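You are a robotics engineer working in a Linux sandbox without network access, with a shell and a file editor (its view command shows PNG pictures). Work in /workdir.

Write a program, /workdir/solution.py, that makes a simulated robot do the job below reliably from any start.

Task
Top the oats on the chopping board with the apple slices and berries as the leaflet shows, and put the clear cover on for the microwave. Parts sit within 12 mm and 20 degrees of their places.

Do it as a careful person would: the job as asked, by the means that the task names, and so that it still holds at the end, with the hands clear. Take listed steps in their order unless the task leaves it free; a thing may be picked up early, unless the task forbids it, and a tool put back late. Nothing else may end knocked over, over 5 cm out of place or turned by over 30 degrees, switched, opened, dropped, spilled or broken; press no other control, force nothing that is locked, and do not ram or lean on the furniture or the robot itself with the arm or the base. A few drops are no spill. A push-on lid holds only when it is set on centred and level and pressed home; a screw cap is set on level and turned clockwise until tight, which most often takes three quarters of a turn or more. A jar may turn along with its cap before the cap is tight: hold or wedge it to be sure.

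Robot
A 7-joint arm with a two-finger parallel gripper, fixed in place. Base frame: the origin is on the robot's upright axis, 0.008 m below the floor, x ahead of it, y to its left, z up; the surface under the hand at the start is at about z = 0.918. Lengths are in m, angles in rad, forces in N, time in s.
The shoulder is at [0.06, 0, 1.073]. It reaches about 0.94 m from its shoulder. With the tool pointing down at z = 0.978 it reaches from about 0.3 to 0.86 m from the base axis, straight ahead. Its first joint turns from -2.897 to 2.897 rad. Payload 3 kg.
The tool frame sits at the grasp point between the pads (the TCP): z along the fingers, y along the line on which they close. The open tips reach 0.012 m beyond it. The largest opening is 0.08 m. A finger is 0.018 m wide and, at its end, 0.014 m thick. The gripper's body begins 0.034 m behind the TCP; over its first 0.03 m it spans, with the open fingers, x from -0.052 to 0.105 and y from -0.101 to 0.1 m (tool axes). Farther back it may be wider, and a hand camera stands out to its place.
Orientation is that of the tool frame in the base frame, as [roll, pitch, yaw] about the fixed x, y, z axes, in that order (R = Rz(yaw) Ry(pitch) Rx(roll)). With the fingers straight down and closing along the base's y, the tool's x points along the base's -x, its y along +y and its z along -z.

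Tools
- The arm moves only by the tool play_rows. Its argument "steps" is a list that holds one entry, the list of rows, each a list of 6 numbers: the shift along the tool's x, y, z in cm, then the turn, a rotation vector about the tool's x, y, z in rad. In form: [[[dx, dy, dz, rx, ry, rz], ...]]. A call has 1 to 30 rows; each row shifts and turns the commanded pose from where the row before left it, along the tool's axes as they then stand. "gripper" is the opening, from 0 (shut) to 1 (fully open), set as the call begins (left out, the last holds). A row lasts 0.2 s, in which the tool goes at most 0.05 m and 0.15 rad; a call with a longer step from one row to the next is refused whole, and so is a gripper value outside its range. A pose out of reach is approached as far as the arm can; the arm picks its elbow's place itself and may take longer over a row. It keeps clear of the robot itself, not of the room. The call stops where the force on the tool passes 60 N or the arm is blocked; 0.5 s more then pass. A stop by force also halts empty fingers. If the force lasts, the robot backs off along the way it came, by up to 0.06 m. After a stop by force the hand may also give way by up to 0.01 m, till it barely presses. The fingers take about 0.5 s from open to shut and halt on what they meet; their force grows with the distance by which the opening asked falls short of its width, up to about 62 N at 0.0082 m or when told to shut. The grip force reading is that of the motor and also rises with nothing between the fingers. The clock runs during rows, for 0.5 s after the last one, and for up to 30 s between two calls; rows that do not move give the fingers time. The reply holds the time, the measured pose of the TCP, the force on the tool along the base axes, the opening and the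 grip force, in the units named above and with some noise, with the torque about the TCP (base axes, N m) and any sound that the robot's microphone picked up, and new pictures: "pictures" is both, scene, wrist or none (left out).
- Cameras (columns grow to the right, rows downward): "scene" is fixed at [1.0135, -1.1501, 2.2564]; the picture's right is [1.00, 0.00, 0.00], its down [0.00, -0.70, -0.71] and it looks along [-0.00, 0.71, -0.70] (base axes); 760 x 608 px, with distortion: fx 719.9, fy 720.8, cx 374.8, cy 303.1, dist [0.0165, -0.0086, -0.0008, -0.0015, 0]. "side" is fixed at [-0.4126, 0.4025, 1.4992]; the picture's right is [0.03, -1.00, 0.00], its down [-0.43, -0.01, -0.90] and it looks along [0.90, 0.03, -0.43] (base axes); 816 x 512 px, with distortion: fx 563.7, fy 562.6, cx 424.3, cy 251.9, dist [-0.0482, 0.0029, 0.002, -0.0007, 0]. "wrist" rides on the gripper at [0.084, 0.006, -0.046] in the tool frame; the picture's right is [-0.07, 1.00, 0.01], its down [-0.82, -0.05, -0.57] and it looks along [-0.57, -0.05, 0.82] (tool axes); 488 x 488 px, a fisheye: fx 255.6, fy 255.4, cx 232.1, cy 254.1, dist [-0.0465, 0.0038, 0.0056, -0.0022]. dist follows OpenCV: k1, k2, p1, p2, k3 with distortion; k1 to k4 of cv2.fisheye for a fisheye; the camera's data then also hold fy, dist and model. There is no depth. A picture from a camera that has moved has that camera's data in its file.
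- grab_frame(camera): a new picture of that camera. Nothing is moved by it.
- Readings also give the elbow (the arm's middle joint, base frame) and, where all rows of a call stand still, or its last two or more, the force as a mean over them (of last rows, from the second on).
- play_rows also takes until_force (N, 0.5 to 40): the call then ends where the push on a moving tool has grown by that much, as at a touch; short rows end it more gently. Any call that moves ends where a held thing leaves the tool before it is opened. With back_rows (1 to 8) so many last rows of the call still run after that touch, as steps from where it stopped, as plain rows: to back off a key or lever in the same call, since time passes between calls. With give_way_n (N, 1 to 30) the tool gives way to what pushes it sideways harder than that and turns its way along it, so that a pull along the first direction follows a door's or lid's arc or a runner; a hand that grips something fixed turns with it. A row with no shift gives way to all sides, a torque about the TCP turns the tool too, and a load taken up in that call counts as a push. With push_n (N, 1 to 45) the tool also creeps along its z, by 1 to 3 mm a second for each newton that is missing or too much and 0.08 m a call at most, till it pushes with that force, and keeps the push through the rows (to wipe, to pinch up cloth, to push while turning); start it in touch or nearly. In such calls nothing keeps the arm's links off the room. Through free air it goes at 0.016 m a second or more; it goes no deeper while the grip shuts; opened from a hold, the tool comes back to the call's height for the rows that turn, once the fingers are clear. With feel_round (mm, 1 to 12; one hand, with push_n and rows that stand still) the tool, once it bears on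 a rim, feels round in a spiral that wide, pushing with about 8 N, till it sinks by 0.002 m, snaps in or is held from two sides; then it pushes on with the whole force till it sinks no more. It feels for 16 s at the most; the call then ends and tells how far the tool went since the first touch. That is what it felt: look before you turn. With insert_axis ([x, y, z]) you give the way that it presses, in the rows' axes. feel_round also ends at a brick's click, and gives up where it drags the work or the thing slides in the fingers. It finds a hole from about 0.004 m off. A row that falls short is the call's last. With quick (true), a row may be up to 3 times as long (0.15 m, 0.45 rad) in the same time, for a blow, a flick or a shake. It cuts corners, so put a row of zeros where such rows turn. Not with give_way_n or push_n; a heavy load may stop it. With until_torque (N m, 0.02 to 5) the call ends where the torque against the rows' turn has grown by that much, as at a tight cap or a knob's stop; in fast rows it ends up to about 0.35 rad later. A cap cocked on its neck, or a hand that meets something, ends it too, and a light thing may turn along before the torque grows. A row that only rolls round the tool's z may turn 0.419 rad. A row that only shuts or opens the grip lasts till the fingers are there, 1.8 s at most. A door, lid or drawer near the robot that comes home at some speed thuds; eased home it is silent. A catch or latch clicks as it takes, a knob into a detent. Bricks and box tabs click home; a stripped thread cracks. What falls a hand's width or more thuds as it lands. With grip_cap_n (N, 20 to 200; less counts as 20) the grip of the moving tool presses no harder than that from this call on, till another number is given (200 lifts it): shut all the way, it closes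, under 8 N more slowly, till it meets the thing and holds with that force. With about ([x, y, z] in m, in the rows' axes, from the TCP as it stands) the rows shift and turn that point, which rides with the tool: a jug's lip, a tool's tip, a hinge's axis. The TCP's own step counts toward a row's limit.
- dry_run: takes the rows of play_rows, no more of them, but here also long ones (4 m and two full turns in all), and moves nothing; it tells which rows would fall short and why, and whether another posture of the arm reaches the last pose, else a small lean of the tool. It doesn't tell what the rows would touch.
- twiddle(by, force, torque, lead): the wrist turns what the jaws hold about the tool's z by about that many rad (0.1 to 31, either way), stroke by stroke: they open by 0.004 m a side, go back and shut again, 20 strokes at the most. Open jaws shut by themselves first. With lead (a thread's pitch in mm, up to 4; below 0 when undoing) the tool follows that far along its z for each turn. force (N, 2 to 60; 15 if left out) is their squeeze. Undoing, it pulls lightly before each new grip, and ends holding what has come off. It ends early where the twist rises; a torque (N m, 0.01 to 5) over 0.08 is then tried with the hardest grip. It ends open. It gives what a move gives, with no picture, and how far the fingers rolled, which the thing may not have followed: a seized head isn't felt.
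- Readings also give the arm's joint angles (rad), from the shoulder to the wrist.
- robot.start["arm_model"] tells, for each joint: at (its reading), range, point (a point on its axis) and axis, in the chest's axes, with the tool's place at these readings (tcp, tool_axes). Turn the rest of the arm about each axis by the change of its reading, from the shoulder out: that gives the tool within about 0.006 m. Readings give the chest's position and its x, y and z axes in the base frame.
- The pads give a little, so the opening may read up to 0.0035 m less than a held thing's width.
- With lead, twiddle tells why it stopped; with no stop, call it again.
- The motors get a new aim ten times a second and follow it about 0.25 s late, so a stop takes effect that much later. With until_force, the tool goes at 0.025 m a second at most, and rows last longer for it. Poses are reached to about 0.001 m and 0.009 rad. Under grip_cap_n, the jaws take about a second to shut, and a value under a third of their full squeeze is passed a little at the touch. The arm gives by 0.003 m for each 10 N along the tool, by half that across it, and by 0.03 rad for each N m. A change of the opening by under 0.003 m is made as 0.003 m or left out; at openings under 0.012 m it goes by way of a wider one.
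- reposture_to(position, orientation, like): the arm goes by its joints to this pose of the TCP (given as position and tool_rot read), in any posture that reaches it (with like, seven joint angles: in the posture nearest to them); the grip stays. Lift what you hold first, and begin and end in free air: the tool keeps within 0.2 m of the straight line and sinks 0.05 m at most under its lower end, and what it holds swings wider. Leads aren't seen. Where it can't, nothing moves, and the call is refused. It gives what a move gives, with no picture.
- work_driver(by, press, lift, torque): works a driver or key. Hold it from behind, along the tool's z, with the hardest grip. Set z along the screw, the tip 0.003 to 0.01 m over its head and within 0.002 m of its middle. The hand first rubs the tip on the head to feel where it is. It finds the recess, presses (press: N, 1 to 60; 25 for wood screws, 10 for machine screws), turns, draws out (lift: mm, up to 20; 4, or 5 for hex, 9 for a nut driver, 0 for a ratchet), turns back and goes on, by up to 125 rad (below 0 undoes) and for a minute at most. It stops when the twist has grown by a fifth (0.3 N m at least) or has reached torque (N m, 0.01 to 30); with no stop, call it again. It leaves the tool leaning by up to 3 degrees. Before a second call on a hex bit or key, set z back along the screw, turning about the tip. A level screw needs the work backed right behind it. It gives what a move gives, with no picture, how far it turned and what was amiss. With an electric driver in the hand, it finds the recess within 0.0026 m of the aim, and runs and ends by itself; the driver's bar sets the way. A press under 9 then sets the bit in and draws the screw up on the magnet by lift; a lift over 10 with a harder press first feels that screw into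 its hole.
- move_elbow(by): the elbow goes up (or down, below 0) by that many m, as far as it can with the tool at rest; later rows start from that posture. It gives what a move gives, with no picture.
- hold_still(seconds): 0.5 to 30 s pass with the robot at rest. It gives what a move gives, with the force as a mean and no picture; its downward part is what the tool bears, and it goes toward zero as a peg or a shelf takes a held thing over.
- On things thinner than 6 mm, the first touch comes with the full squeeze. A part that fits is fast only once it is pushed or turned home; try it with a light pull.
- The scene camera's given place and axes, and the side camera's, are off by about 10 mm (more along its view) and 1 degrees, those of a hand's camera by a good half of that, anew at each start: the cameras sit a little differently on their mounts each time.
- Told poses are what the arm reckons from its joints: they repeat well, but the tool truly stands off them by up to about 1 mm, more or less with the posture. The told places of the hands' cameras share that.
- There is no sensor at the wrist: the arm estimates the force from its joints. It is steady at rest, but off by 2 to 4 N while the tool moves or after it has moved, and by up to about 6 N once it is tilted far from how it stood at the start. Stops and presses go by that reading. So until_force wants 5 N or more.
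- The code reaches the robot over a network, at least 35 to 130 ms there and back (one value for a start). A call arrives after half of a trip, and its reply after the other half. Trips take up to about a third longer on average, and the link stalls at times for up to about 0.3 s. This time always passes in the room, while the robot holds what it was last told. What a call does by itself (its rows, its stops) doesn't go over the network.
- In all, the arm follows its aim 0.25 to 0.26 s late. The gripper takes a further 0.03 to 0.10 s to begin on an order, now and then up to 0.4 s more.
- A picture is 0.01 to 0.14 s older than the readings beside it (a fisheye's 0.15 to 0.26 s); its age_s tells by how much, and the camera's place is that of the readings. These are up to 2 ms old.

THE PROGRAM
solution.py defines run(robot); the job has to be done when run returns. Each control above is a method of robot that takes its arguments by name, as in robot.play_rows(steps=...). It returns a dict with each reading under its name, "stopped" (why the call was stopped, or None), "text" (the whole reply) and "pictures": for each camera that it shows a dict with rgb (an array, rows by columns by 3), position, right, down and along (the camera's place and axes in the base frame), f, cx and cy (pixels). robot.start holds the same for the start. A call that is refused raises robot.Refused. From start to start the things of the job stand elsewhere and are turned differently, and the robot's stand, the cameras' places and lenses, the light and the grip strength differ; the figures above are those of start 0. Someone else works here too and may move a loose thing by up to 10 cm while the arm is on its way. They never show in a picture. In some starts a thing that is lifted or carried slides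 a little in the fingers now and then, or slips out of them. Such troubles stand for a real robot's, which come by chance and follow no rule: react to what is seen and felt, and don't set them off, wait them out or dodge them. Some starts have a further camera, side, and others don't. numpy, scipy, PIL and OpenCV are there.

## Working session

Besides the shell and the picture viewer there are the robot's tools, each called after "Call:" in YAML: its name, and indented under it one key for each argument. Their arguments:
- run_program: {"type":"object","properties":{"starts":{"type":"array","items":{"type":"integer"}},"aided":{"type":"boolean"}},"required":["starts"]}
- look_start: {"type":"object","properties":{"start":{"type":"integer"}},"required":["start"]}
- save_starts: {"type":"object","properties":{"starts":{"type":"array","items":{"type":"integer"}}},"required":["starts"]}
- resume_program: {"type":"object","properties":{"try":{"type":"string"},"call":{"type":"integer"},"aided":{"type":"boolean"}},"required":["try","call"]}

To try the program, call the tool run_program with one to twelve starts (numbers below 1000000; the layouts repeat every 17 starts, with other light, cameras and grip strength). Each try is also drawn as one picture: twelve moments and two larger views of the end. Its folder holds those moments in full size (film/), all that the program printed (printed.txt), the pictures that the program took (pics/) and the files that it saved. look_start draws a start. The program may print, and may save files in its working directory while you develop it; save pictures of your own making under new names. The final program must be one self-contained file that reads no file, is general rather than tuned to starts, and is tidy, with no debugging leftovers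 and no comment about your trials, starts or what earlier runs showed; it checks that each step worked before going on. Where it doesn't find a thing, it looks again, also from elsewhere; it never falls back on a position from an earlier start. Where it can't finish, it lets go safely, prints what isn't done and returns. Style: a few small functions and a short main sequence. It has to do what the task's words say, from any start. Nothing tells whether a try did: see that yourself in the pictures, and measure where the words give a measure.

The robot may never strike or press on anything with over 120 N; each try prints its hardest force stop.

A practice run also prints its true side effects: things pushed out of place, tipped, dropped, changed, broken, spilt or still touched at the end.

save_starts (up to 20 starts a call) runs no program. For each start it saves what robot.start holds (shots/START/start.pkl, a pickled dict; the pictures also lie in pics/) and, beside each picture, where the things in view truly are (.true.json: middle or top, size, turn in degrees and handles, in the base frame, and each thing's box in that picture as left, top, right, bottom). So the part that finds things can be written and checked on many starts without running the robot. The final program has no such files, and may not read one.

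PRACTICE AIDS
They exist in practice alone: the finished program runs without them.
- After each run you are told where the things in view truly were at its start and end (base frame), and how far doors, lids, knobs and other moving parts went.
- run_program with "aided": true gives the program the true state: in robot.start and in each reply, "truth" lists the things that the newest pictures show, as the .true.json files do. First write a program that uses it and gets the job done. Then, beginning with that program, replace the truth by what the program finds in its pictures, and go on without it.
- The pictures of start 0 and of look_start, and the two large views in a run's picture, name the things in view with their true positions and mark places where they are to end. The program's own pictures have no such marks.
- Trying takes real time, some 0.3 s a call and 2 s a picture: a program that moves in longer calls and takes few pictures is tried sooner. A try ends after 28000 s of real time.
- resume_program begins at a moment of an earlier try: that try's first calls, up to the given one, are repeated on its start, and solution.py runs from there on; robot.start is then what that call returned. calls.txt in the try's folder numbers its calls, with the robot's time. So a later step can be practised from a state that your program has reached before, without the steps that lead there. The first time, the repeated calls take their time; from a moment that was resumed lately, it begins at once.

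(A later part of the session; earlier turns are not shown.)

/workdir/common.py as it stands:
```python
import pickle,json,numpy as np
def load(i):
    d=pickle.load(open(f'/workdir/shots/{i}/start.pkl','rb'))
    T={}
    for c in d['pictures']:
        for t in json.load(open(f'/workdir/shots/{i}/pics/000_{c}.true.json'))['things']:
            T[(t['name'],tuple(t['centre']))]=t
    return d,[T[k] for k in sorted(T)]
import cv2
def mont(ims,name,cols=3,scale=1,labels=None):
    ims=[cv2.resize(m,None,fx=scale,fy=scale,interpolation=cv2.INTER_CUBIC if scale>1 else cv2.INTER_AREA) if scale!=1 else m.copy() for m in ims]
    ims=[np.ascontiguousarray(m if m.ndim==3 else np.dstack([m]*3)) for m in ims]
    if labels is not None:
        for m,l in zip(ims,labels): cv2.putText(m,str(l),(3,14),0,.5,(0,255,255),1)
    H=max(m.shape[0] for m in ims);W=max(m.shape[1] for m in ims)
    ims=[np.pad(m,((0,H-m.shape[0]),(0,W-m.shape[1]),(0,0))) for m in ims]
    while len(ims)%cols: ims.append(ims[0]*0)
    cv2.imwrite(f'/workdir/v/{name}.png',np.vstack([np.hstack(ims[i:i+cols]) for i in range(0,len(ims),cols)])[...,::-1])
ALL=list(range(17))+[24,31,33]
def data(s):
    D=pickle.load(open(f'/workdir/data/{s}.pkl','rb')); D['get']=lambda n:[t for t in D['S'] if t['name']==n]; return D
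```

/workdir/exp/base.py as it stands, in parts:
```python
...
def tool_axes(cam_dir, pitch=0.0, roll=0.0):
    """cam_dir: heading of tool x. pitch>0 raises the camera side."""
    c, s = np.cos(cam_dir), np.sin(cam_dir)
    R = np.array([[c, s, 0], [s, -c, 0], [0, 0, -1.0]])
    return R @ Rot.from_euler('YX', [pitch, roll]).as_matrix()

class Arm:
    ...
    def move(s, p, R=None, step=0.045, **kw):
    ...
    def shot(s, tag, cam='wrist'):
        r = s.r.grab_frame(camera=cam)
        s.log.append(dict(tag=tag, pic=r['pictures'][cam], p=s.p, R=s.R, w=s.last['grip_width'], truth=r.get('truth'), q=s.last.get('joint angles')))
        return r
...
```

View /workdir/v/a.png

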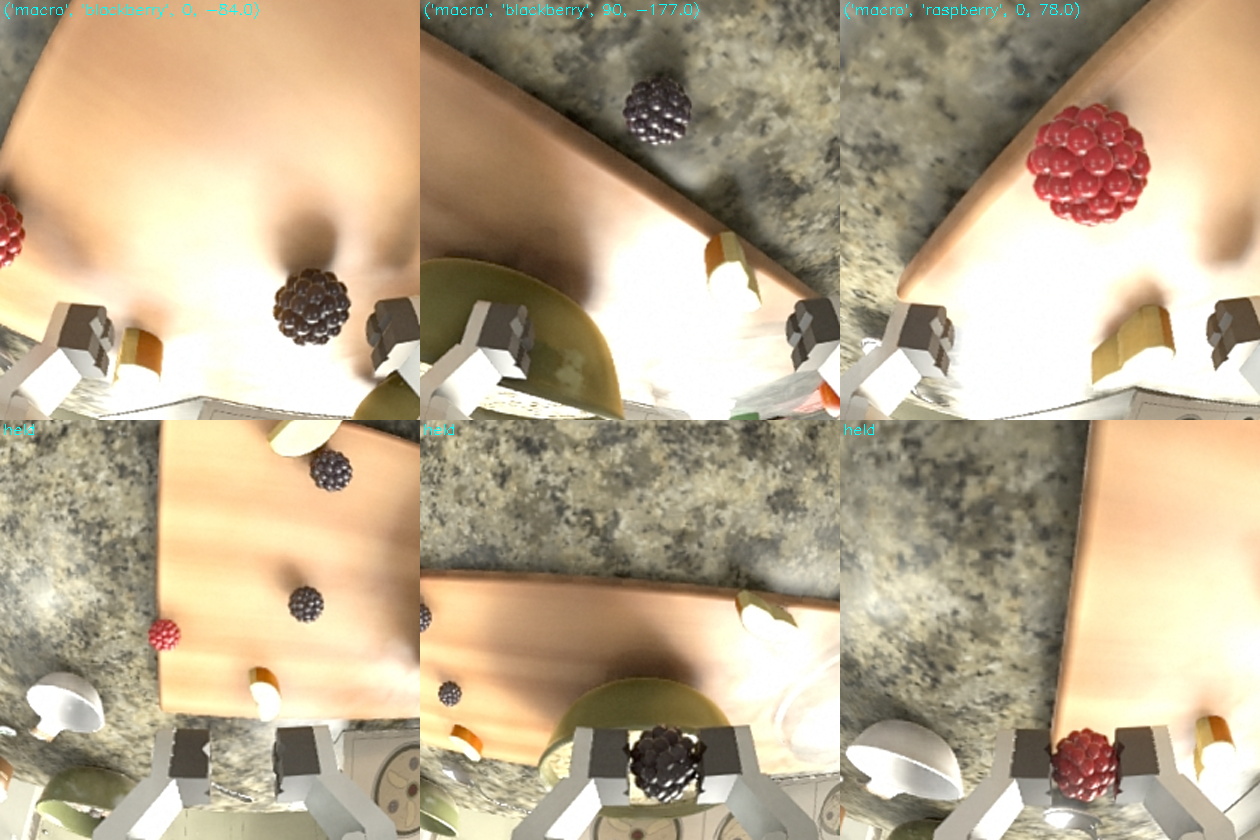

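Call:
run_program:
  starts: [16]
  aided: true

```text
start 16: the program ran to its end; ended at 119 s after 77 calls; force stops 0; side effects: bk black1 broken; picture: runs/009_start16/film.png
truly, at the start (base frame, m): oat bowl middle [0.476, 0.229, 0.946], turned -153.0 degrees; apple slice middle [0.417, 0.363, 0.928], turned 38.0 degrees; blackberry middle [0.596, 0.458, 0.932], turned -81.0 degrees; apple slice middle [0.597, 0.52, 0.914], turned 94.0 degrees; blackberry middle [0.526, 0.44, 0.932], turned 28.0 degrees; apple slice middle [0.751, 0.334, 0.915], turned -130.0 degrees; blackberry middle [0.532, 0.592, 0.917], turned 122.0 degrees; raspberry middle [0.62, 0.401, 0.931], turned -82.0 degrees; microwave cover middle [0.358, 0.496, 0.953], turned -83.0 degrees
truly, at the end (base frame, m): oat bowl middle [0.464, 0.22, 0.939], turned -146.0 degrees; apple slice middle [0.417, 0.363, 0.928], turned 38.0 degrees; blackberry middle [0.596, 0.459, 0.932], turned -79.0 degrees; apple slice middle [0.597, 0.52, 0.914], turned 94.0 degrees; blackberry middle [0.526, 0.44, 0.932], turned 28.0 degrees; apple slice middle [0.751, 0.334, 0.915], turned -130.0 degrees; blackberry middle [0.532, 0.592, 0.917], turned 122.0 degrees; raspberry middle [0.62, 0.402, 0.931], turned -81.0 degrees; microwave cover middle [0.358, 0.496, 0.953], turned -83.0 degrees; chopping board middle [0.479, 0.459, 0.913], turned -48.0 degrees; quarter-cup measure middle [0.828, 0.286, 0.917], turned 6.0 degrees; small plastic cup middle [0.819, 0.208, 0.924], turned -136.0 degrees; spoon middle [0.747, 0.517, 0.914], turned -142.0 degrees; blue-rimmed ramekin middle [0.822, 0.032, 0.937], turned -101.0 degrees
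r along as the tool got
touch -30 0 0.0147 [3.4, 0.1, 3.9] [0.13, 0.45, 0.03] True
touch -45 0 0.0326 [2.6, 2.2, 4.0] [0.22, 0.42, -0.25] False
stopped stopped in row 11: the force on the tool changed by as much as was asked; the commanded pose now lies on the row's line, as far along as the tool got
touch 0 25 0.0223 [1.6, -1.0, 0.3] [0.12, 0.2, 0.0] True
stopped stopped in row 16: the force on the tool changed by as much as was asked; the commanded pose now lies on the row's line, as far along as the tool got
touch 0 35 0.0252 [1.7, -1.8, 0.3] [0.12, 0.17, -0.06] True
stopped stopped in row 16: the force on the tool changed by as much as was asked; the commanded pose now lies on the row's line, as far along as the tool got
touch 0 -35 0.0252 [-1.0, 0.4, 3.2] [-0.05, 0.13, 0.0] True
blackberry [0.596, 0.458, 0.932]
grip 0.026 -> 0.0264 0.1 [1.8, 0.5, 1.2] None 70.1
grip 0.0205 -> 0.0208 3.2 [1.8, 0.5, 1.4] None 71.0
  after carry 0.0208 3.4
grip 0.03 -> 0.0298 0.1 [1.0, -1.7, 1.6] None 77.4
blackberry [0.526, 0.44, 0.932]
grip 0.026 -> 0.0258 0.2 [0.5, -0.6, 1.1] None 82.8
grip 0.0195 -> 0.0198 0.0 [0.7, -0.5, 1.2] stopped in row 1: the held thing left the tool; the commanded pose is now the measured one 84.0
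  after carry 0.0198 0.1
grip 0.03 -> 0.0298 0.0 [1.1, -2.0, -0.2] None 90.1
raspberry [0.62, 0.401, 0.931]
grip 0.026 -> 0.0258 0.0 [0.1, 0.1, 0.5] None 95.6
grip 0.019 -> 0.0192 2.9 [0.2, 0.3, 0.5] None 96.5
  after carry 0.0192 2.8
grip 0.03 -> 0.0304 0.1 [1.2, -1.0, -0.1] None 103.0
stopped stopped in row 4: the force on the tool changed by as much as was asked; the commanded pose now lies on the row's line, as far along as the tool got
grip 0 -> 0.0 47.0 [2.7, 0.4, 0.8] None 109.7
[1.8, -1.0, 0.1] [0.09, 0.18, -0.02] 0.0 [{'name': 'oat bowl', 'centre': [0.464, 0.22, 0.939], 'size': [0.15, 0.148, 0.067], 'yaw': -146.0, 'tilt': 0, 'foot_top_z': [0.906, 0.973]}]
[1.3, -0.6, -0.5] [0.07, -0.01, 0.0] 0.0 [{'name': 'oat bowl', 'centre': [0.464, 0.22, 0.939], 'size': [0.15, 0.148, 0.067], 'yaw': -146.0, 'tilt': 0, 'foot_top_z': [0.906, 0.973]}]
[0.7, -1.1, 2.0] [0.11, -0.04, 0.05] 0.0 [{'name': 'oat bowl', 'centre': [0.464, 0.22, 0.939], 'size': [0.15, 0.148, 0.067], 'yaw': -146.0, 'tilt': 0, 'foot_top_z': [0.906, 0.973]}]
[1.8, -1.1, -0.1] [0.18, 0.16, -0.05] 0.0
grip 0.02 -> 0.02 0.0 [1.9, -1.1, 0.3] None 118.3
[{'name': 'oat bowl', 'centre': [0.464, 0.22, 0.939], 'size': [0.15, 0.148, 0.067], 'yaw': -146.0, 'tilt': 0, 'foot_top_z': [0.906, 0.973]}]
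```

```bash
cd /workdir; rm v/*.png; python3 -c "
from common import *
L=pickle.load(open('runs/009_start16/log.pkl','rb'))
for l in L[:6]: print(l['tag'],l['p'].round(3),(l['R'].T@(l['pic']['position']-l['p'])).round(3),[(t['centre'],t['tilt']) for t in l['truth'] if t['name']=='oat bowl'])
mont([l['pic']['rgb'][130:430,60:420] for l in [L[1]]+L[3:6]],'a',4,1)
"
cat > exp/e5.py <<'E'

def run(robot):
    a = Arm(robot)
    T = robot.start['truth']
    get = lambda n, T=T: [t for t in T if t['name'] == n]
    zb = get('microwave cover')[0]['foot_top_z'][0]; hi = zb + 0.13
    at = lambda c, z: np.array([c[0], c[1], z])
    def g(w, **kw):
        t = a.last['time']; a.last = r = robot.play_rows(steps=[[[0] * 6]], gripper=w / 80, **kw)
        return '%.1f@%.1f/%.1fs%s' % (r['grip_width'] * 1000, r['grasp_force'], r['time'] - t, '!' if r['stopped'] else '')
    for k, t in enumerate(get('blackberry') + get('raspberry')):
        c = np.array(t['centre']); R = tool_axes(np.radians(320))
        a.move(at(c, hi), R, gripper=0.45); a.move(at(c, c[2] + 0.05), R)
        c = min((np.array(x['centre']) for x in get(t['name'], a.shot('x')['truth'])), key=lambda q: np.linalg.norm(q - c))
        a.move(at(c, c[2] + 0.05), R); a.move(at(c, c[2] + 0.004), R, step=0.01)
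        cap = 200 if k == 0 else 20; d = 0 if t['name'] == 'blackberry' else -1
        print(t['name'], c, 'cap', cap)
        for w in ([22, 21.5, 21, 20.5, 20] if k != 2 else [21, 20, 19.5, 19, 18]):
            out = []
            for i in range(6):
                g(w + d + (3.5, 5, 8)[i % 3], grip_cap_n=cap); out.append(g(w + d))
            print(' ', w + d, *out)
        g(32); a.move(at(c, hi))
E
cat exp/base.py exp/e5.py > solution.py
```

```text
held [0.596 0.457 1.051] [ 0.089  0.003 -0.045] [([0.476, 0.23, 0.946], 11)]
held [0.526 0.44  1.051] [ 0.089  0.003 -0.045] [([0.476, 0.23, 0.946], 11)]
held [0.619 0.401 1.05 ] [ 0.089  0.002 -0.045] [([0.476, 0.23, 0.946], 11)]
rim [0.417 0.175 0.986] [ 0.089  0.002 -0.045] [([0.463, 0.219, 0.939], 0)]
rim [0.417 0.175 0.986] [ 0.089  0.002 -0.045] [([0.464, 0.22, 0.939], 0)]
rim [0.418 0.178 0.991] [ 0.089  0.003 -0.045] [([0.464, 0.22, 0.939], 0)]
```

View /workdir/v/a.png

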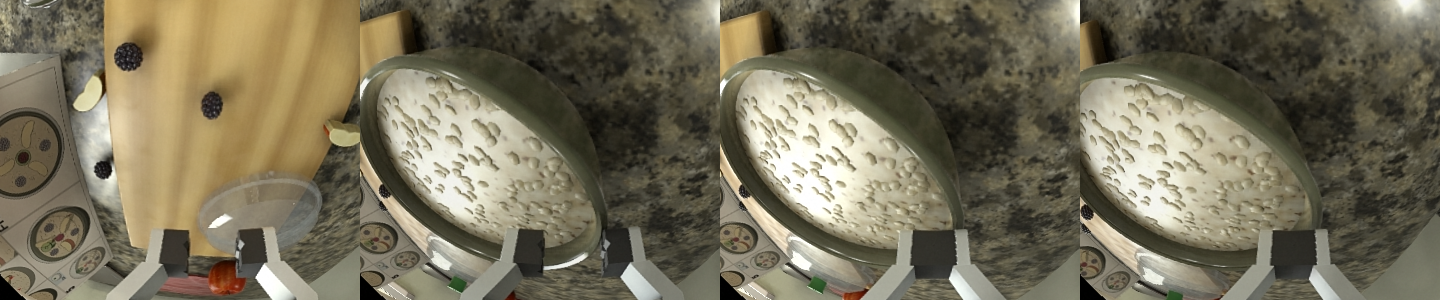

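Call:
run_program:
  starts: [13]
  aided: true

```text
start 13: the program ran to its end; ended at 275 s after 268 calls; force stops 0; side effects: bk black1 broken; bk black2 broken; bk rasp broken; picture: runs/010_start13/film.png
truly, at the start (base frame, m): oat bowl middle [0.454, 0.306, 0.946], turned 39.0 degrees; apple slice middle [0.548, 0.451, 0.925], turned 51.0 degrees; blackberry middle [0.586, 0.257, 0.929], turned -6.0 degrees; apple slice middle [0.612, 0.521, 0.925], turned -71.0 degrees; blackberry middle [0.682, 0.249, 0.929], turned -136.0 degrees; apple slice middle [0.771, 0.275, 0.925], turned 50.0 degrees; blackberry middle [0.636, 0.186, 0.929], turned -150.0 degrees; raspberry middle [0.618, 0.399, 0.928], turned 2.0 degrees; microwave cover middle [0.372, 0.506, 0.95], turned 19.0 degrees
truly, at the end (base frame, m): oat bowl middle [0.454, 0.306, 0.946], turned 39.0 degrees; apple slice middle [0.548, 0.451, 0.925], turned 51.0 degrees; blackberry middle [0.586, 0.258, 0.929], turned -4.0 degrees; apple slice middle [0.612, 0.521, 0.925], turned -71.0 degrees; blackberry middle [0.682, 0.249, 0.929], turned -138.0 degrees; apple slice middle [0.771, 0.275, 0.925], turned 50.0 degrees; blackberry middle [0.637, 0.187, 0.929], turned -148.0 degrees; raspberry middle [0.618, 0.399, 0.928], turned 2.0 degrees; microwave cover middle [0.372, 0.506, 0.95], turned 20.0 degrees; chopping board middle [0.546, 0.421, 0.911], turned -52.0 degrees; spoon middle [0.833, 0.448, 0.912], turned -136.0 degrees; leaflet middle [0.667, 0.697, 1.043], turned -51.0 degrees; quarter-cup measure middle [0.883, 0.226, 0.915], turned 2.0 degrees; small plastic cup middle [0.835, 0.158, 0.922], turned -173.0 degrees; breakfast bowl middle [0.99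, 0.366, 0.938], turned -134.0 degrees; apple middle [0.287, 0.636, 0.937], turned -139.0 degrees
blackberry [0.586 0.257 0.929] cap 200
  22 21.8@0.0/0.8s 21.8@0.0/0.9s 21.8@0.2/0.9s 21.8@0.1/1.2s 21.8@0.1/0.9s 21.8@0.0/0.9s
  21.5 21.8@0.1/1.2s 21.8@0.0/1.2s 21.8@0.0/0.8s 21.8@0.0/1.3s 21.8@0.0/1.0s 21.8@0.0/1.0s
  21 21.1@2.1/0.8s 21.4@1.4/0.8s 21.4@0.3/5.6s 21.4@0.1/1.2s 21.4@0.1/0.9s 21.4@0.1/0.9s
  20.5 20.7@2.0/1.2s 19.4@4.6/1.1s 20.7@1.5/0.9s 20.7@0.7/0.7s 19.4@5.7/0.8s 20.7@2.3/0.8s
  20 20.4@3.8/0.8s 19.0@5.3/0.8s 20.4@1.7/0.8s 18.7@4.9/1.3s 20.4@2.5/1.0s 20.4@0.2/5.5s
blackberry [0.682 0.249 0.929] cap 20
  22 22.4@0.0/0.8s 23.5@0.1/0.9s 22.4@0.1/0.9s 22.4@0.0/1.2s 23.5@0.0/0.9s 22.4@0.1/0.9s
  21.5 21.8@0.4/1.2s 21.8@1.3/0.7s 20.4@4.8/1.0s 21.8@1.2/0.8s 22.1@0.0/1.3s 21.1@0.0/1.0s
  21 21.1@0.0/0.8s 21.1@0.0/0.8s 21.1@0.0/0.9s 21.1@0.0/1.2s 21.1@0.0/0.9s 21.1@0.1/0.9s
  20.5 20.1@0.1/1.2s 20.1@0.1/0.9s 20.1@0.0/1.0s 20.1@0.0/1.3s 20.1@0.1/1.0s 20.1@0.1/0.8s
  20 20.1@0.0/0.8s 20.1@0.1/0.8s 20.1@0.0/1.0s 20.1@0.0/1.2s 20.1@0.0/0.9s 20.1@0.2/1.1s
blackberry [0.636 0.186 0.929] cap 20
  21 21.1@0.0/1.2s 22.1@0.2/0.9s 21.4@0.5/0.9s 21.4@0.2/1.3s 22.4@0.1/1.0s 21.4@0.1/1.0s
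  20 20.1@2.7/1.0s! 19.0@5.0/0.9s! 19.0@4.9/1.4s 20.1@0.1/1.7s 20.1@0.0/0.9s 20.1@0.0/0.9s
  19.5 19.0@0.0/1.2s 19.0@0.0/0.9s 19.4@0.0/0.9s 19.4@0.1/1.3s 19.4@0.1/1.0s 19.4@0.0/1.0s
  19 19.4@0.0/1.3s 20.4@0.1/1.0s 19.4@0.2/1.0s 19.4@0.0/0.8s 20.4@0.1/0.8s 18.7@0.1/1.0s
  18 17.7@0.1/1.2s 17.7@0.1/0.9s 18.0@0.2/0.9s 18.0@0.1/1.2s 18.0@0.0/0.9s 18.4@0.0/0.9s
raspberry [0.618 0.399 0.928] cap 20
  21 21.1@0.0/1.2s 21.1@0.0/0.7s 21.1@0.1/0.9s 21.1@0.1/1.3s 21.1@0.1/1.0s 20.7@0.0/1.0s
  20.5 20.7@0.0/1.3s 21.8@0.0/1.0s 20.7@0.0/1.0s 20.7@0.0/0.8s 20.4@1.1/0.9s 20.4@1.1/0.9s
  20 20.4@0.4/1.2s 19.0@5.9/1.1s 20.1@0.8/0.9s 20.1@1.6/1.2s 21.1@0.0/0.9s 20.4@0.5/1.0s
  19.5 19.7@1.6/0.8s 20.7@0.1/0.8s 18.7@6.5/1.2s 18.7@6.3/0.8s 20.7@0.0/0.7s 18.7@6.3/0.9s
  19 19.4@2.7/1.2s 18.0@1.8/1.1s! 18.7@0.0/0.8s 18.7@0.1/0.8s 18.7@0.0/0.9s 18.7@0.0/0.9s
```

```bash
cd /workdir
cat > exp/e6.py <<'E'

def run(robot):
    a = Arm(robot)
    def g(w, row=0, **kw):
        t = a.last['time']; a.last = r = robot.play_rows(steps=[[[0, 0, row, 0, 0, 0]]], gripper=w / 80, **kw)
        return r['grip_width'] * 1000, r['time'] - t
    for name, kw, row in (('plain', {}, 0), ('moving', {}, 0.05), ('cap', dict(grip_cap_n=20), 0), ('cap moving', dict(grip_cap_n=20), 0.05)):
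        print(name); out = []
        for d in (1, 1.4, 1.8, 2.5, 3, 3.3, 3.6, 4, 4.5, 5, 5.5, 6, 6.5, 7, 8, 9, 10, 12, 15):
            g(60, row, **kw); w0, _ = g(36, -row); w1, t = g(36 - d, row); w2, t2 = g(36, -row)
            out.append('%g: %.1f %+.1f(%.1fs) %.1f' % (d, w0, w1 - 36 + d, t, w2))
        print(' | '.join(out))
        g(40); print('stairs', [round(g(40 - 3.2 * k, row * (-1) ** k)[0] - 40 + 3.2 * k, 1) for k in range(8)])
E
cat exp/base.py exp/e6.py > solution.py
```

```text
(no output)
```

Call:
run_program:
  starts: [13]
  aided: true

```text
start 13: the program ran to its end; ended at 355 s after 340 calls; force stops 0; side effects: none; picture: runs/011_start13/film.png
truly, at the start (base frame, m): oat bowl middle [0.454, 0.306, 0.946], turned 39.0 degrees; apple slice middle [0.548, 0.451, 0.925], turned 51.0 degrees; blackberry middle [0.586, 0.257, 0.929], turned -6.0 degrees; apple slice middle [0.612, 0.521, 0.925], turned -71.0 degrees; blackberry middle [0.682, 0.249, 0.929], turned -136.0 degrees; apple slice middle [0.771, 0.275, 0.925], turned 50.0 degrees; blackberry middle [0.636, 0.186, 0.929], turned -150.0 degrees; raspberry middle [0.618, 0.399, 0.928], turned 2.0 degrees; microwave cover middle [0.372, 0.506, 0.95], turned 19.0 degrees
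truly, at the end (base frame, m): oat bowl middle [0.454, 0.306, 0.946], turned 39.0 degrees; apple slice middle [0.548, 0.451, 0.925], turned 51.0 degrees; blackberry middle [0.586, 0.257, 0.929], turned -6.0 degrees; apple slice middle [0.612, 0.521, 0.925], turned -71.0 degrees; blackberry middle [0.682, 0.249, 0.929], turned -136.0 degrees; apple slice middle [0.771, 0.275, 0.925], turned 50.0 degrees; blackberry middle [0.636, 0.186, 0.929], turned -150.0 degrees; raspberry middle [0.618, 0.399, 0.928], turned 2.0 degrees; microwave cover middle [0.372, 0.506, 0.95], turned 19.0 degrees
plain
1: 36.0 +1.0(0.8s) 36.0 | 1.4: 36.0 +1.4(0.8s) 36.0 | 1.8: 36.0 +1.8(0.7s) 36.0 | 2.5: 36.0 -0.5(1.2s) 36.0 | 3: 36.0 +0.0(1.2s) 36.0 | 3.3: 36.0 +0.3(1.3s) 36.0 | 3.6: 36.0 -0.4(0.8s) 36.0 | 4: 36.0 +0.0(1.3s) 36.0 | 4.5: 36.0 +0.5(0.8s) 36.0 | 5: 36.0 -0.1(0.9s) 36.0 | 5.5: 36.0 -0.6(0.9s) 36.0 | 6: 36.0 -0.1(0.9s) 36.0 | 6.5: 36.0 +0.4(1.0s) 36.0 | 7: 36.0 -0.1(0.8s) 36.0 | 8: 36.0 -0.1(0.8s) 36.0 | 9: 36.0 -0.1(0.8s) 36.0 | 10: 36.0 -0.2(0.9s) 36.0 | 12: 36.0 +0.1(0.9s) 36.0 | 15: 36.0 +0.1(0.9s) 36.0
stairs [0.1, 0.3, 0.4, -0.5, -0.3, 0.1, 0.3, 0.4]
moving
1: 36.0 +1.0(0.7s) 36.0 | 1.4: 36.0 +1.4(0.7s) 36.0 | 1.8: 36.0 +1.8(0.7s) 36.0 | 2.5: 36.0 -0.5(1.3s) 36.0 | 3: 36.0 +0.0(1.3s) 36.0 | 3.3: 36.0 +0.3(0.8s) 36.0 | 3.6: 36.0 -0.4(0.8s) 36.0 | 4: 36.0 +0.0(1.2s) 36.0 | 4.5: 36.0 +0.5(0.9s) 36.0 | 5: 36.0 -0.1(0.9s) 36.0 | 5.5: 36.0 +0.4(0.9s) 36.0 | 6: 36.0 -0.1(0.8s) 36.0 | 6.5: 36.0 +0.4(0.8s) 36.0 | 7: 36.0 -0.1(1.1s) 36.0 | 8: 36.0 -0.1(0.8s) 36.0 | 9: 36.0 -0.1(0.8s) 36.0 | 10: 36.0 -0.2(0.9s) 36.0 | 12: 36.0 +0.1(0.9s) 36.0 | 15: 36.0 +0.1(0.9s) 36.0
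stairs [0.1, 0.3, 0.4, -0.5, -0.3, 0.1, 0.3, 0.4]
cap
1: 36.0 +1.0(0.7s) 36.0 | 1.4: 36.0 +1.4(0.7s) 36.0 | 1.8: 36.0 +1.8(0.8s) 36.0 | 2.5: 36.0 -0.5(0.8s) 36.0 | 3: 36.0 +0.0(1.3s) 36.0 | 3.3: 36.4 -0.4(0.8s) 36.4 | 3.6: 37.1 -0.1(0.9s) 36.0 | 4: 36.4 +0.3(0.9s) 36.4 | 4.5: 36.4 -0.2(0.7s) 36.4 | 5: 36.0 -0.1(0.8s) 36.0 | 5.5: 36.0 +1.5(0.8s) 36.0 | 6: 36.0 +2.0(0.8s) 35.7 | 6.5: 35.7 +2.1(0.8s) 36.4 | 7: 36.4 -0.4(0.9s) 35.7 | 8: 35.7 -0.1(0.9s) 36.0 | 9: 36.0 -0.1(0.9s) 36.0 | 10: 35.7 -0.2(1.0s) 35.7 | 12: 35.7 -0.2(1.0s) 36.0 | 15: 35.7 -0.3(1.2s) 35.7
stairs [-0.2, -0.1, 0.1, 0.5, -0.3, -0.2, -0.1, 0.1]
cap moving
1: 35.7 +0.7(0.8s) 35.7 | 1.4: 36.0 +1.4(0.8s) 36.0 | 1.8: 36.0 +1.8(0.7s) 36.0 | 2.5: 36.0 -0.5(1.2s) 36.0 | 3: 36.0 +0.0(1.2s) 36.0 | 3.3: 36.0 +0.3(1.3s) 36.0 | 3.6: 36.0 -0.1(1.3s) 36.0 | 4: 36.4 +0.6(0.9s) 36.4 | 4.5: 35.7 +0.1(0.9s) 35.7 | 5: 35.7 -0.4(0.7s) 35.7 | 5.5: 36.0 +1.5(0.8s) 36.0 | 6: 36.0 -0.1(1.0s) 36.0 | 6.5: 36.0 -0.3(1.0s) 36.0 | 7: 36.0 +0.2(1.0s) 36.0 | 8: 35.4 -0.5(1.0s) 35.7 | 9: 36.0 -0.1(1.0s) 36.0 | 10: 36.0 +0.2(1.2s) 36.0 | 12: 36.0 +0.1(1.2s) 36.0 | 15: 36.4 +0.4(1.3s) 36.4
stairs [0.5, -0.4, -0.3, -0.1, 0.0, 0.1, -0.4, -0.3]
```

```bash
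cd /workdir; head -4 runs/011_start13/printed.txt
```

```text
plain
1: 36.0 +1.0(0.8s) 36.0 | 1.4: 36.0 +1.4(0.8s) 36.0 | 1.8: 36.0 +1.8(0.7s) 36.0 | 2.5: 36.0 -0.5(1.2s) 36.0 | 3: 36.0 +0.0(1.2s) 36.0 | 3.3: 36.0 +0.3(1.3s) 36.0 | 3.6: 36.0 -0.4(0.8s) 36.0 | 4: 36.0 +0.0(1.3s) 36.0 | 4.5: 36.0 +0.5(0.8s) 36.0 | 5: 36.0 -0.1(0.9s) 36.0 | 5.5: 36.0 -0.6(0.9s) 36.0 | 6: 36.0 -0.1(0.9s) 36.0 | 6.5: 36.0 +0.4(1.0s) 36.0 | 7: 36.0 -0.1(0.8s) 36.0 | 8: 36.0 -0.1(0.8s) 36.0 | 9: 36.0 -0.1(0.8s) 36.0 | 10: 36.0 -0.2(0.9s) 36.0 | 12: 36.0 +0.1(0.9s) 36.0 | 15: 36.0 +0.1(0.9s) 36.0
stairs [0.1, 0.3, 0.4, -0.5, -0.3, 0.1, 0.3, 0.4]
moving
```

```bash
cd /workdir && ls && cat common.py && cat geo.py && cat exp/base.py
```

```text
common.py
data
exp
geo.py
pics
runs
shots
solution.py
start0
t1.py
t2.py
v
import pickle,json,numpy as np
def load(i):
    d=pickle.load(open(f'/workdir/shots/{i}/start.pkl','rb'))
    T={}
    for c in d['pictures']:
        for t in json.load(open(f'/workdir/shots/{i}/pics/000_{c}.true.json'))['things']:
            T[(t['name'],tuple(t['centre']))]=t
    return d,[T[k] for k in sorted(T)]
import cv2
def mont(ims,name,cols=3,scale=1,labels=None):
    ims=[cv2.resize(m,None,fx=scale,fy=scale,interpolation=cv2.INTER_CUBIC if scale>1 else cv2.INTER_AREA) if scale!=1 else m.copy() for m in ims]
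    ims=[np.ascontiguousarray(m if m.ndim==3 else np.dstack([m]*3)) for m in ims]
    if labels is not None:
        for m,l in zip(ims,labels): cv2.putText(m,str(l),(3,14),0,.5,(0,255,255),1)
    H=max(m.shape[0] for m in ims);W=max(m.shape[1] for m in ims)
    ims=[np.pad(m,((0,H-m.shape[0]),(0,W-m.shape[1]),(0,0))) for m in ims]
    while len(ims)%cols: ims.append(ims[0]*0)
    cv2.imwrite(f'/workdir/v/{name}.png',np.vstack([np.hstack(ims[i:i+cols]) for i in range(0,len(ims),cols)])[...,::-1])
ALL=list(range(17))+[24,31,33]
def data(s):
    D=pickle.load(open(f'/workdir/data/{s}.pkl','rb')); D['get']=lambda n:[t for t in D['S'] if t['name']==n]; return D
import numpy as np, cv2, itertools
from scipy.spatial.transform import Rotation as Rot
from scipy.optimize import least_squares
class View:
    fix = np.zeros(6)
    def __init__(s, pic):
        s.pic = pic; s.rgb = pic['rgb']
        s.A0 = Rot.from_matrix(np.column_stack([pic['right'], pic['down'], pic['along']])).as_matrix(); s.c0 = np.array(pic['position'])
        s.K = np.array([[pic['f'], 0, pic['cx']], [0, pic.get('fy', pic['f']), pic['cy']], [0, 0, 1.]]); s.D = np.array(pic['dist'], float)
        s.fish = pic['model'] == 'fisheye'
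    @property
    def A(s): return s.A0 @ Rot.from_rotvec(s.fix[3:]).as_matrix() if s.fish else s.A0
    @property
    def c(s): return s.c0 + s.A0 @ s.fix[:3] if s.fish else s.c0
    def px(s, P):
        q = (np.asarray(P) - s.c) @ s.A
        if s.fish:
            r = np.hypot(q[..., 0], q[..., 1]) + 1e-12; t = np.arctan2(r, q[..., 2]); t2 = t * t
            k = t * (1 + t2 * (s.D[0] + t2 * (s.D[1] + t2 * (s.D[2] + t2 * s.D[3])))) / r
            k = np.where(t < 1.3, k, 1e3)
        else:
            r2 = (q[..., 0] ** 2 + q[..., 1] ** 2) / q[..., 2] ** 2
            k = (1 + r2 * (s.D[0] + r2 * s.D[1])) / q[..., 2]
        return q[..., :2] * k[..., None] * [s.K[0, 0], s.K[1, 1]] + s.K[:2, 2]
    def local(s, uv):
        n = cv2.fisheye.undistortPoints(np.array(uv, float).reshape(-1, 1, 2), s.K, s.D)[:, 0]
        d = np.c_[n, np.ones(len(n))]; return d / np.linalg.norm(d, axis=1)[:, None]
    def sample(s, P, img=None, interp=cv2.INTER_LINEAR):
        return cv2.remap(s.rgb if img is None else img, s.px(P).astype(np.float32), None, interp)
def grid(c, half, res, z, ex=(0, -1, 0), ey=(-1, 0, 0)):
    hx, hy = (half, half) if np.isscalar(half) else half
    a = np.arange(-hx, hx + 1e-9, res); b = np.arange(-hy, hy + 1e-9, res)
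    return np.array([c[0], c[1], z]) + a[None, :, None] * np.array(ex) + b[:, None, None] * np.array(ey)
def tri(c1, d1, c2, d2):
    n = np.cross(d1, d2); n2 = (n * n).sum(1) + 1e-12; b = c2 - c1
    s = (np.cross(b, d2) * n).sum(1) / n2; t = (np.cross(b, d1) * n).sum(1) / n2
    gap = (b * n).sum(1) / np.sqrt(n2)
    return (c1 + d1 * s[:, None] + c2 + d2 * t[:, None]) / 2, gap / np.hypot(s, t), np.minimum(s, t), np.sqrt(n2)
def calib(V, verbose=True):
    sift = cv2.SIFT_create(1500, contrastThreshold=0.02)
    F = [sift.detectAndCompute(cv2.cvtColor(v.rgb, cv2.COLOR_RGB2GRAY), None) for v in V]
    Ls = [v.local([k.pt for k in f[0]]) for v, f in zip(V, F)]
    M = []
    for i, j in itertools.combinations(range(len(V)), 2):
        for m, n in cv2.BFMatcher().knnMatch(F[i][1], F[j][1], 2):
            if m.distance < 0.7 * n.distance: M.append([i, j, *Ls[i][m.queryIdx], *Ls[j][m.trainIdx]])
    M = np.array(M); A0 = np.array([v.A0 for v in V]); C0 = np.array([v.c0 for v in V])
    def f(x, M):
        A = A0 @ Rot.from_rotvec(x[3:]).as_matrix(); C = C0 + A0 @ x[:3]; i = M[:, 0].astype(int); j = M[:, 1].astype(int)
        return tri(C[i], np.einsum('nab,nb->na', A[i], M[:, 2:5]), C[j], np.einsum('nab,nb->na', A[j], M[:, 5:8]))
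    x = np.zeros(6)
    for tol in (0.04, 0.008, 0.004):
        P, e, d, s = f(x, M); k = (abs(e) < tol) & (d > 0.06) & (d < 0.8) & (s > 0.1)
        x = least_squares(lambda x: np.r_[f(x, M[k])[1], x * [.3, .3, .3, .15, .15, .15]], x, loss='soft_l1', f_scale=tol / 4).x
    P, e, d, s = f(x, M[k])
    if verbose: print('n', k.sum(), 'fix mm', (x[:3] * 1000).round(1), 'deg', np.degrees(x[3:]).round(2), 'rms px', round(e.std() * 245, 2))
    return x, P
def views(D, idx):
    View.fix = D['fix']; V = []
    for i in idx:
        l = D['L'][i]; v = View(l['pic']); v.p = l['p']; v.R = l['R']; V.append(v)
    return V
def valid(v):
    uv = np.dstack(np.meshgrid(np.arange(488.), np.arange(488.)))
    d = v.local(uv).reshape(488, 488, 3); t = d @ v.A.T @ v.R; c = v.R.T @ (v.c - v.p)
    r = np.hypot(*(uv - v.K[:2, 2]).transpose(2, 0, 1))
    return (r < 236) & (-t[..., 0] * (0.016 - c[2]) < t[..., 2] * (c[0] - 0.012))
import pickle, time
VERB = False
import numpy as np, cv2
from scipy.spatial.transform import Rotation as Rot

def tool_axes(cam_dir, pitch=0.0, roll=0.0):
    """cam_dir: heading of tool x. pitch>0 raises the camera side."""
    c, s = np.cos(cam_dir), np.sin(cam_dir)
    R = np.array([[c, s, 0], [s, -c, 0], [0, 0, -1.0]])
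    return R @ Rot.from_euler('YX', [pitch, roll]).as_matrix()

class Arm:
    def __init__(s, robot):
        s.r = robot; s.last = robot.start; s.log = []
    @property
    def p(s): return np.array(s.last['position'])
    @property
    def R(s): return Rot.from_euler('xyz', s.last['tool_rot']).as_matrix()
    def move(s, p, R=None, step=0.045, **kw):
        p = np.array(p, float); R = s.R if R is None else R
        p0, R0 = s.p, s.R
        h = lambda M: np.arctan2(M[1, 0] + M[0, 1], M[0, 0] - M[1, 1])
        az = lambda q: np.arctan2(q[1], q[0] - 0.06)
        wrap = lambda a, lo: (a - lo) % (2 * np.pi) + lo
        h0 = wrap(h(R0), az(p0) + np.pi - 2.356); h1 = wrap(h(R), az(p) + np.pi - 2.356)
        t0 = Rot.from_matrix(R0 @ tool_axes(h0).T).as_rotvec(); t1 = Rot.from_matrix(R @ tool_axes(h1).T).as_rotvec()
        n = int(max(np.linalg.norm(p - p0) / step, (abs(h1 - h0) + np.linalg.norm(t1 - t0)) / 0.14)) + 1
        P = [(p0 + (p - p0) * u, Rot.from_rotvec(t0 + (t1 - t0) * u).as_matrix() @ tool_axes(h0 + (h1 - h0) * u)) for u in np.linspace(0, 1, n + 1)[1:]]
        while P:
            part, P = P[:30], P[30:]
            rows = []; a, A = s.p, s.R
            for b, B in part:
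                rows.append([*(100 * A.T @ (b - a)), *Rot.from_matrix(A.T @ B).as_rotvec()]); a, A = b, B
            s.last = s.r.play_rows(steps=[[[float(v) for v in r] for r in rows]], **kw)
            if s.last['stopped']: print('stopped', s.last['stopped']); break
        e = s.p - p
        if VERB: print("move"+'', p.round(4), 'err', (e * 1000).round(1), round(np.degrees(Rot.from_matrix(s.R.T @ R).magnitude()), 2), 't', s.last['time'], 'F', s.last['force'], 'w', s.last['grip_width'], s.last['grasp_force'])
        return s.last
    def grip(s, w, n=1, **kw):
        s.last = s.r.play_rows(steps=[[[0] * 6] * n], gripper=float(np.clip(w / 0.08, 0, 1)), **kw)
        print('grip', w, '->', s.last['grip_width'], s.last['grasp_force'], s.last['force'], s.last['stopped'], s.last['time'])
        return s.last
    def shot(s, tag, cam='wrist'):
        r = s.r.grab_frame(camera=cam)
        s.log.append(dict(tag=tag, pic=r['pictures'][cam], p=s.p, R=s.R, w=s.last['grip_width'], truth=r.get('truth'), q=s.last.get('joint angles')))
        return r
    def save(s):
        pickle.dump(s.log, open('log.pkl', 'wb'))
```

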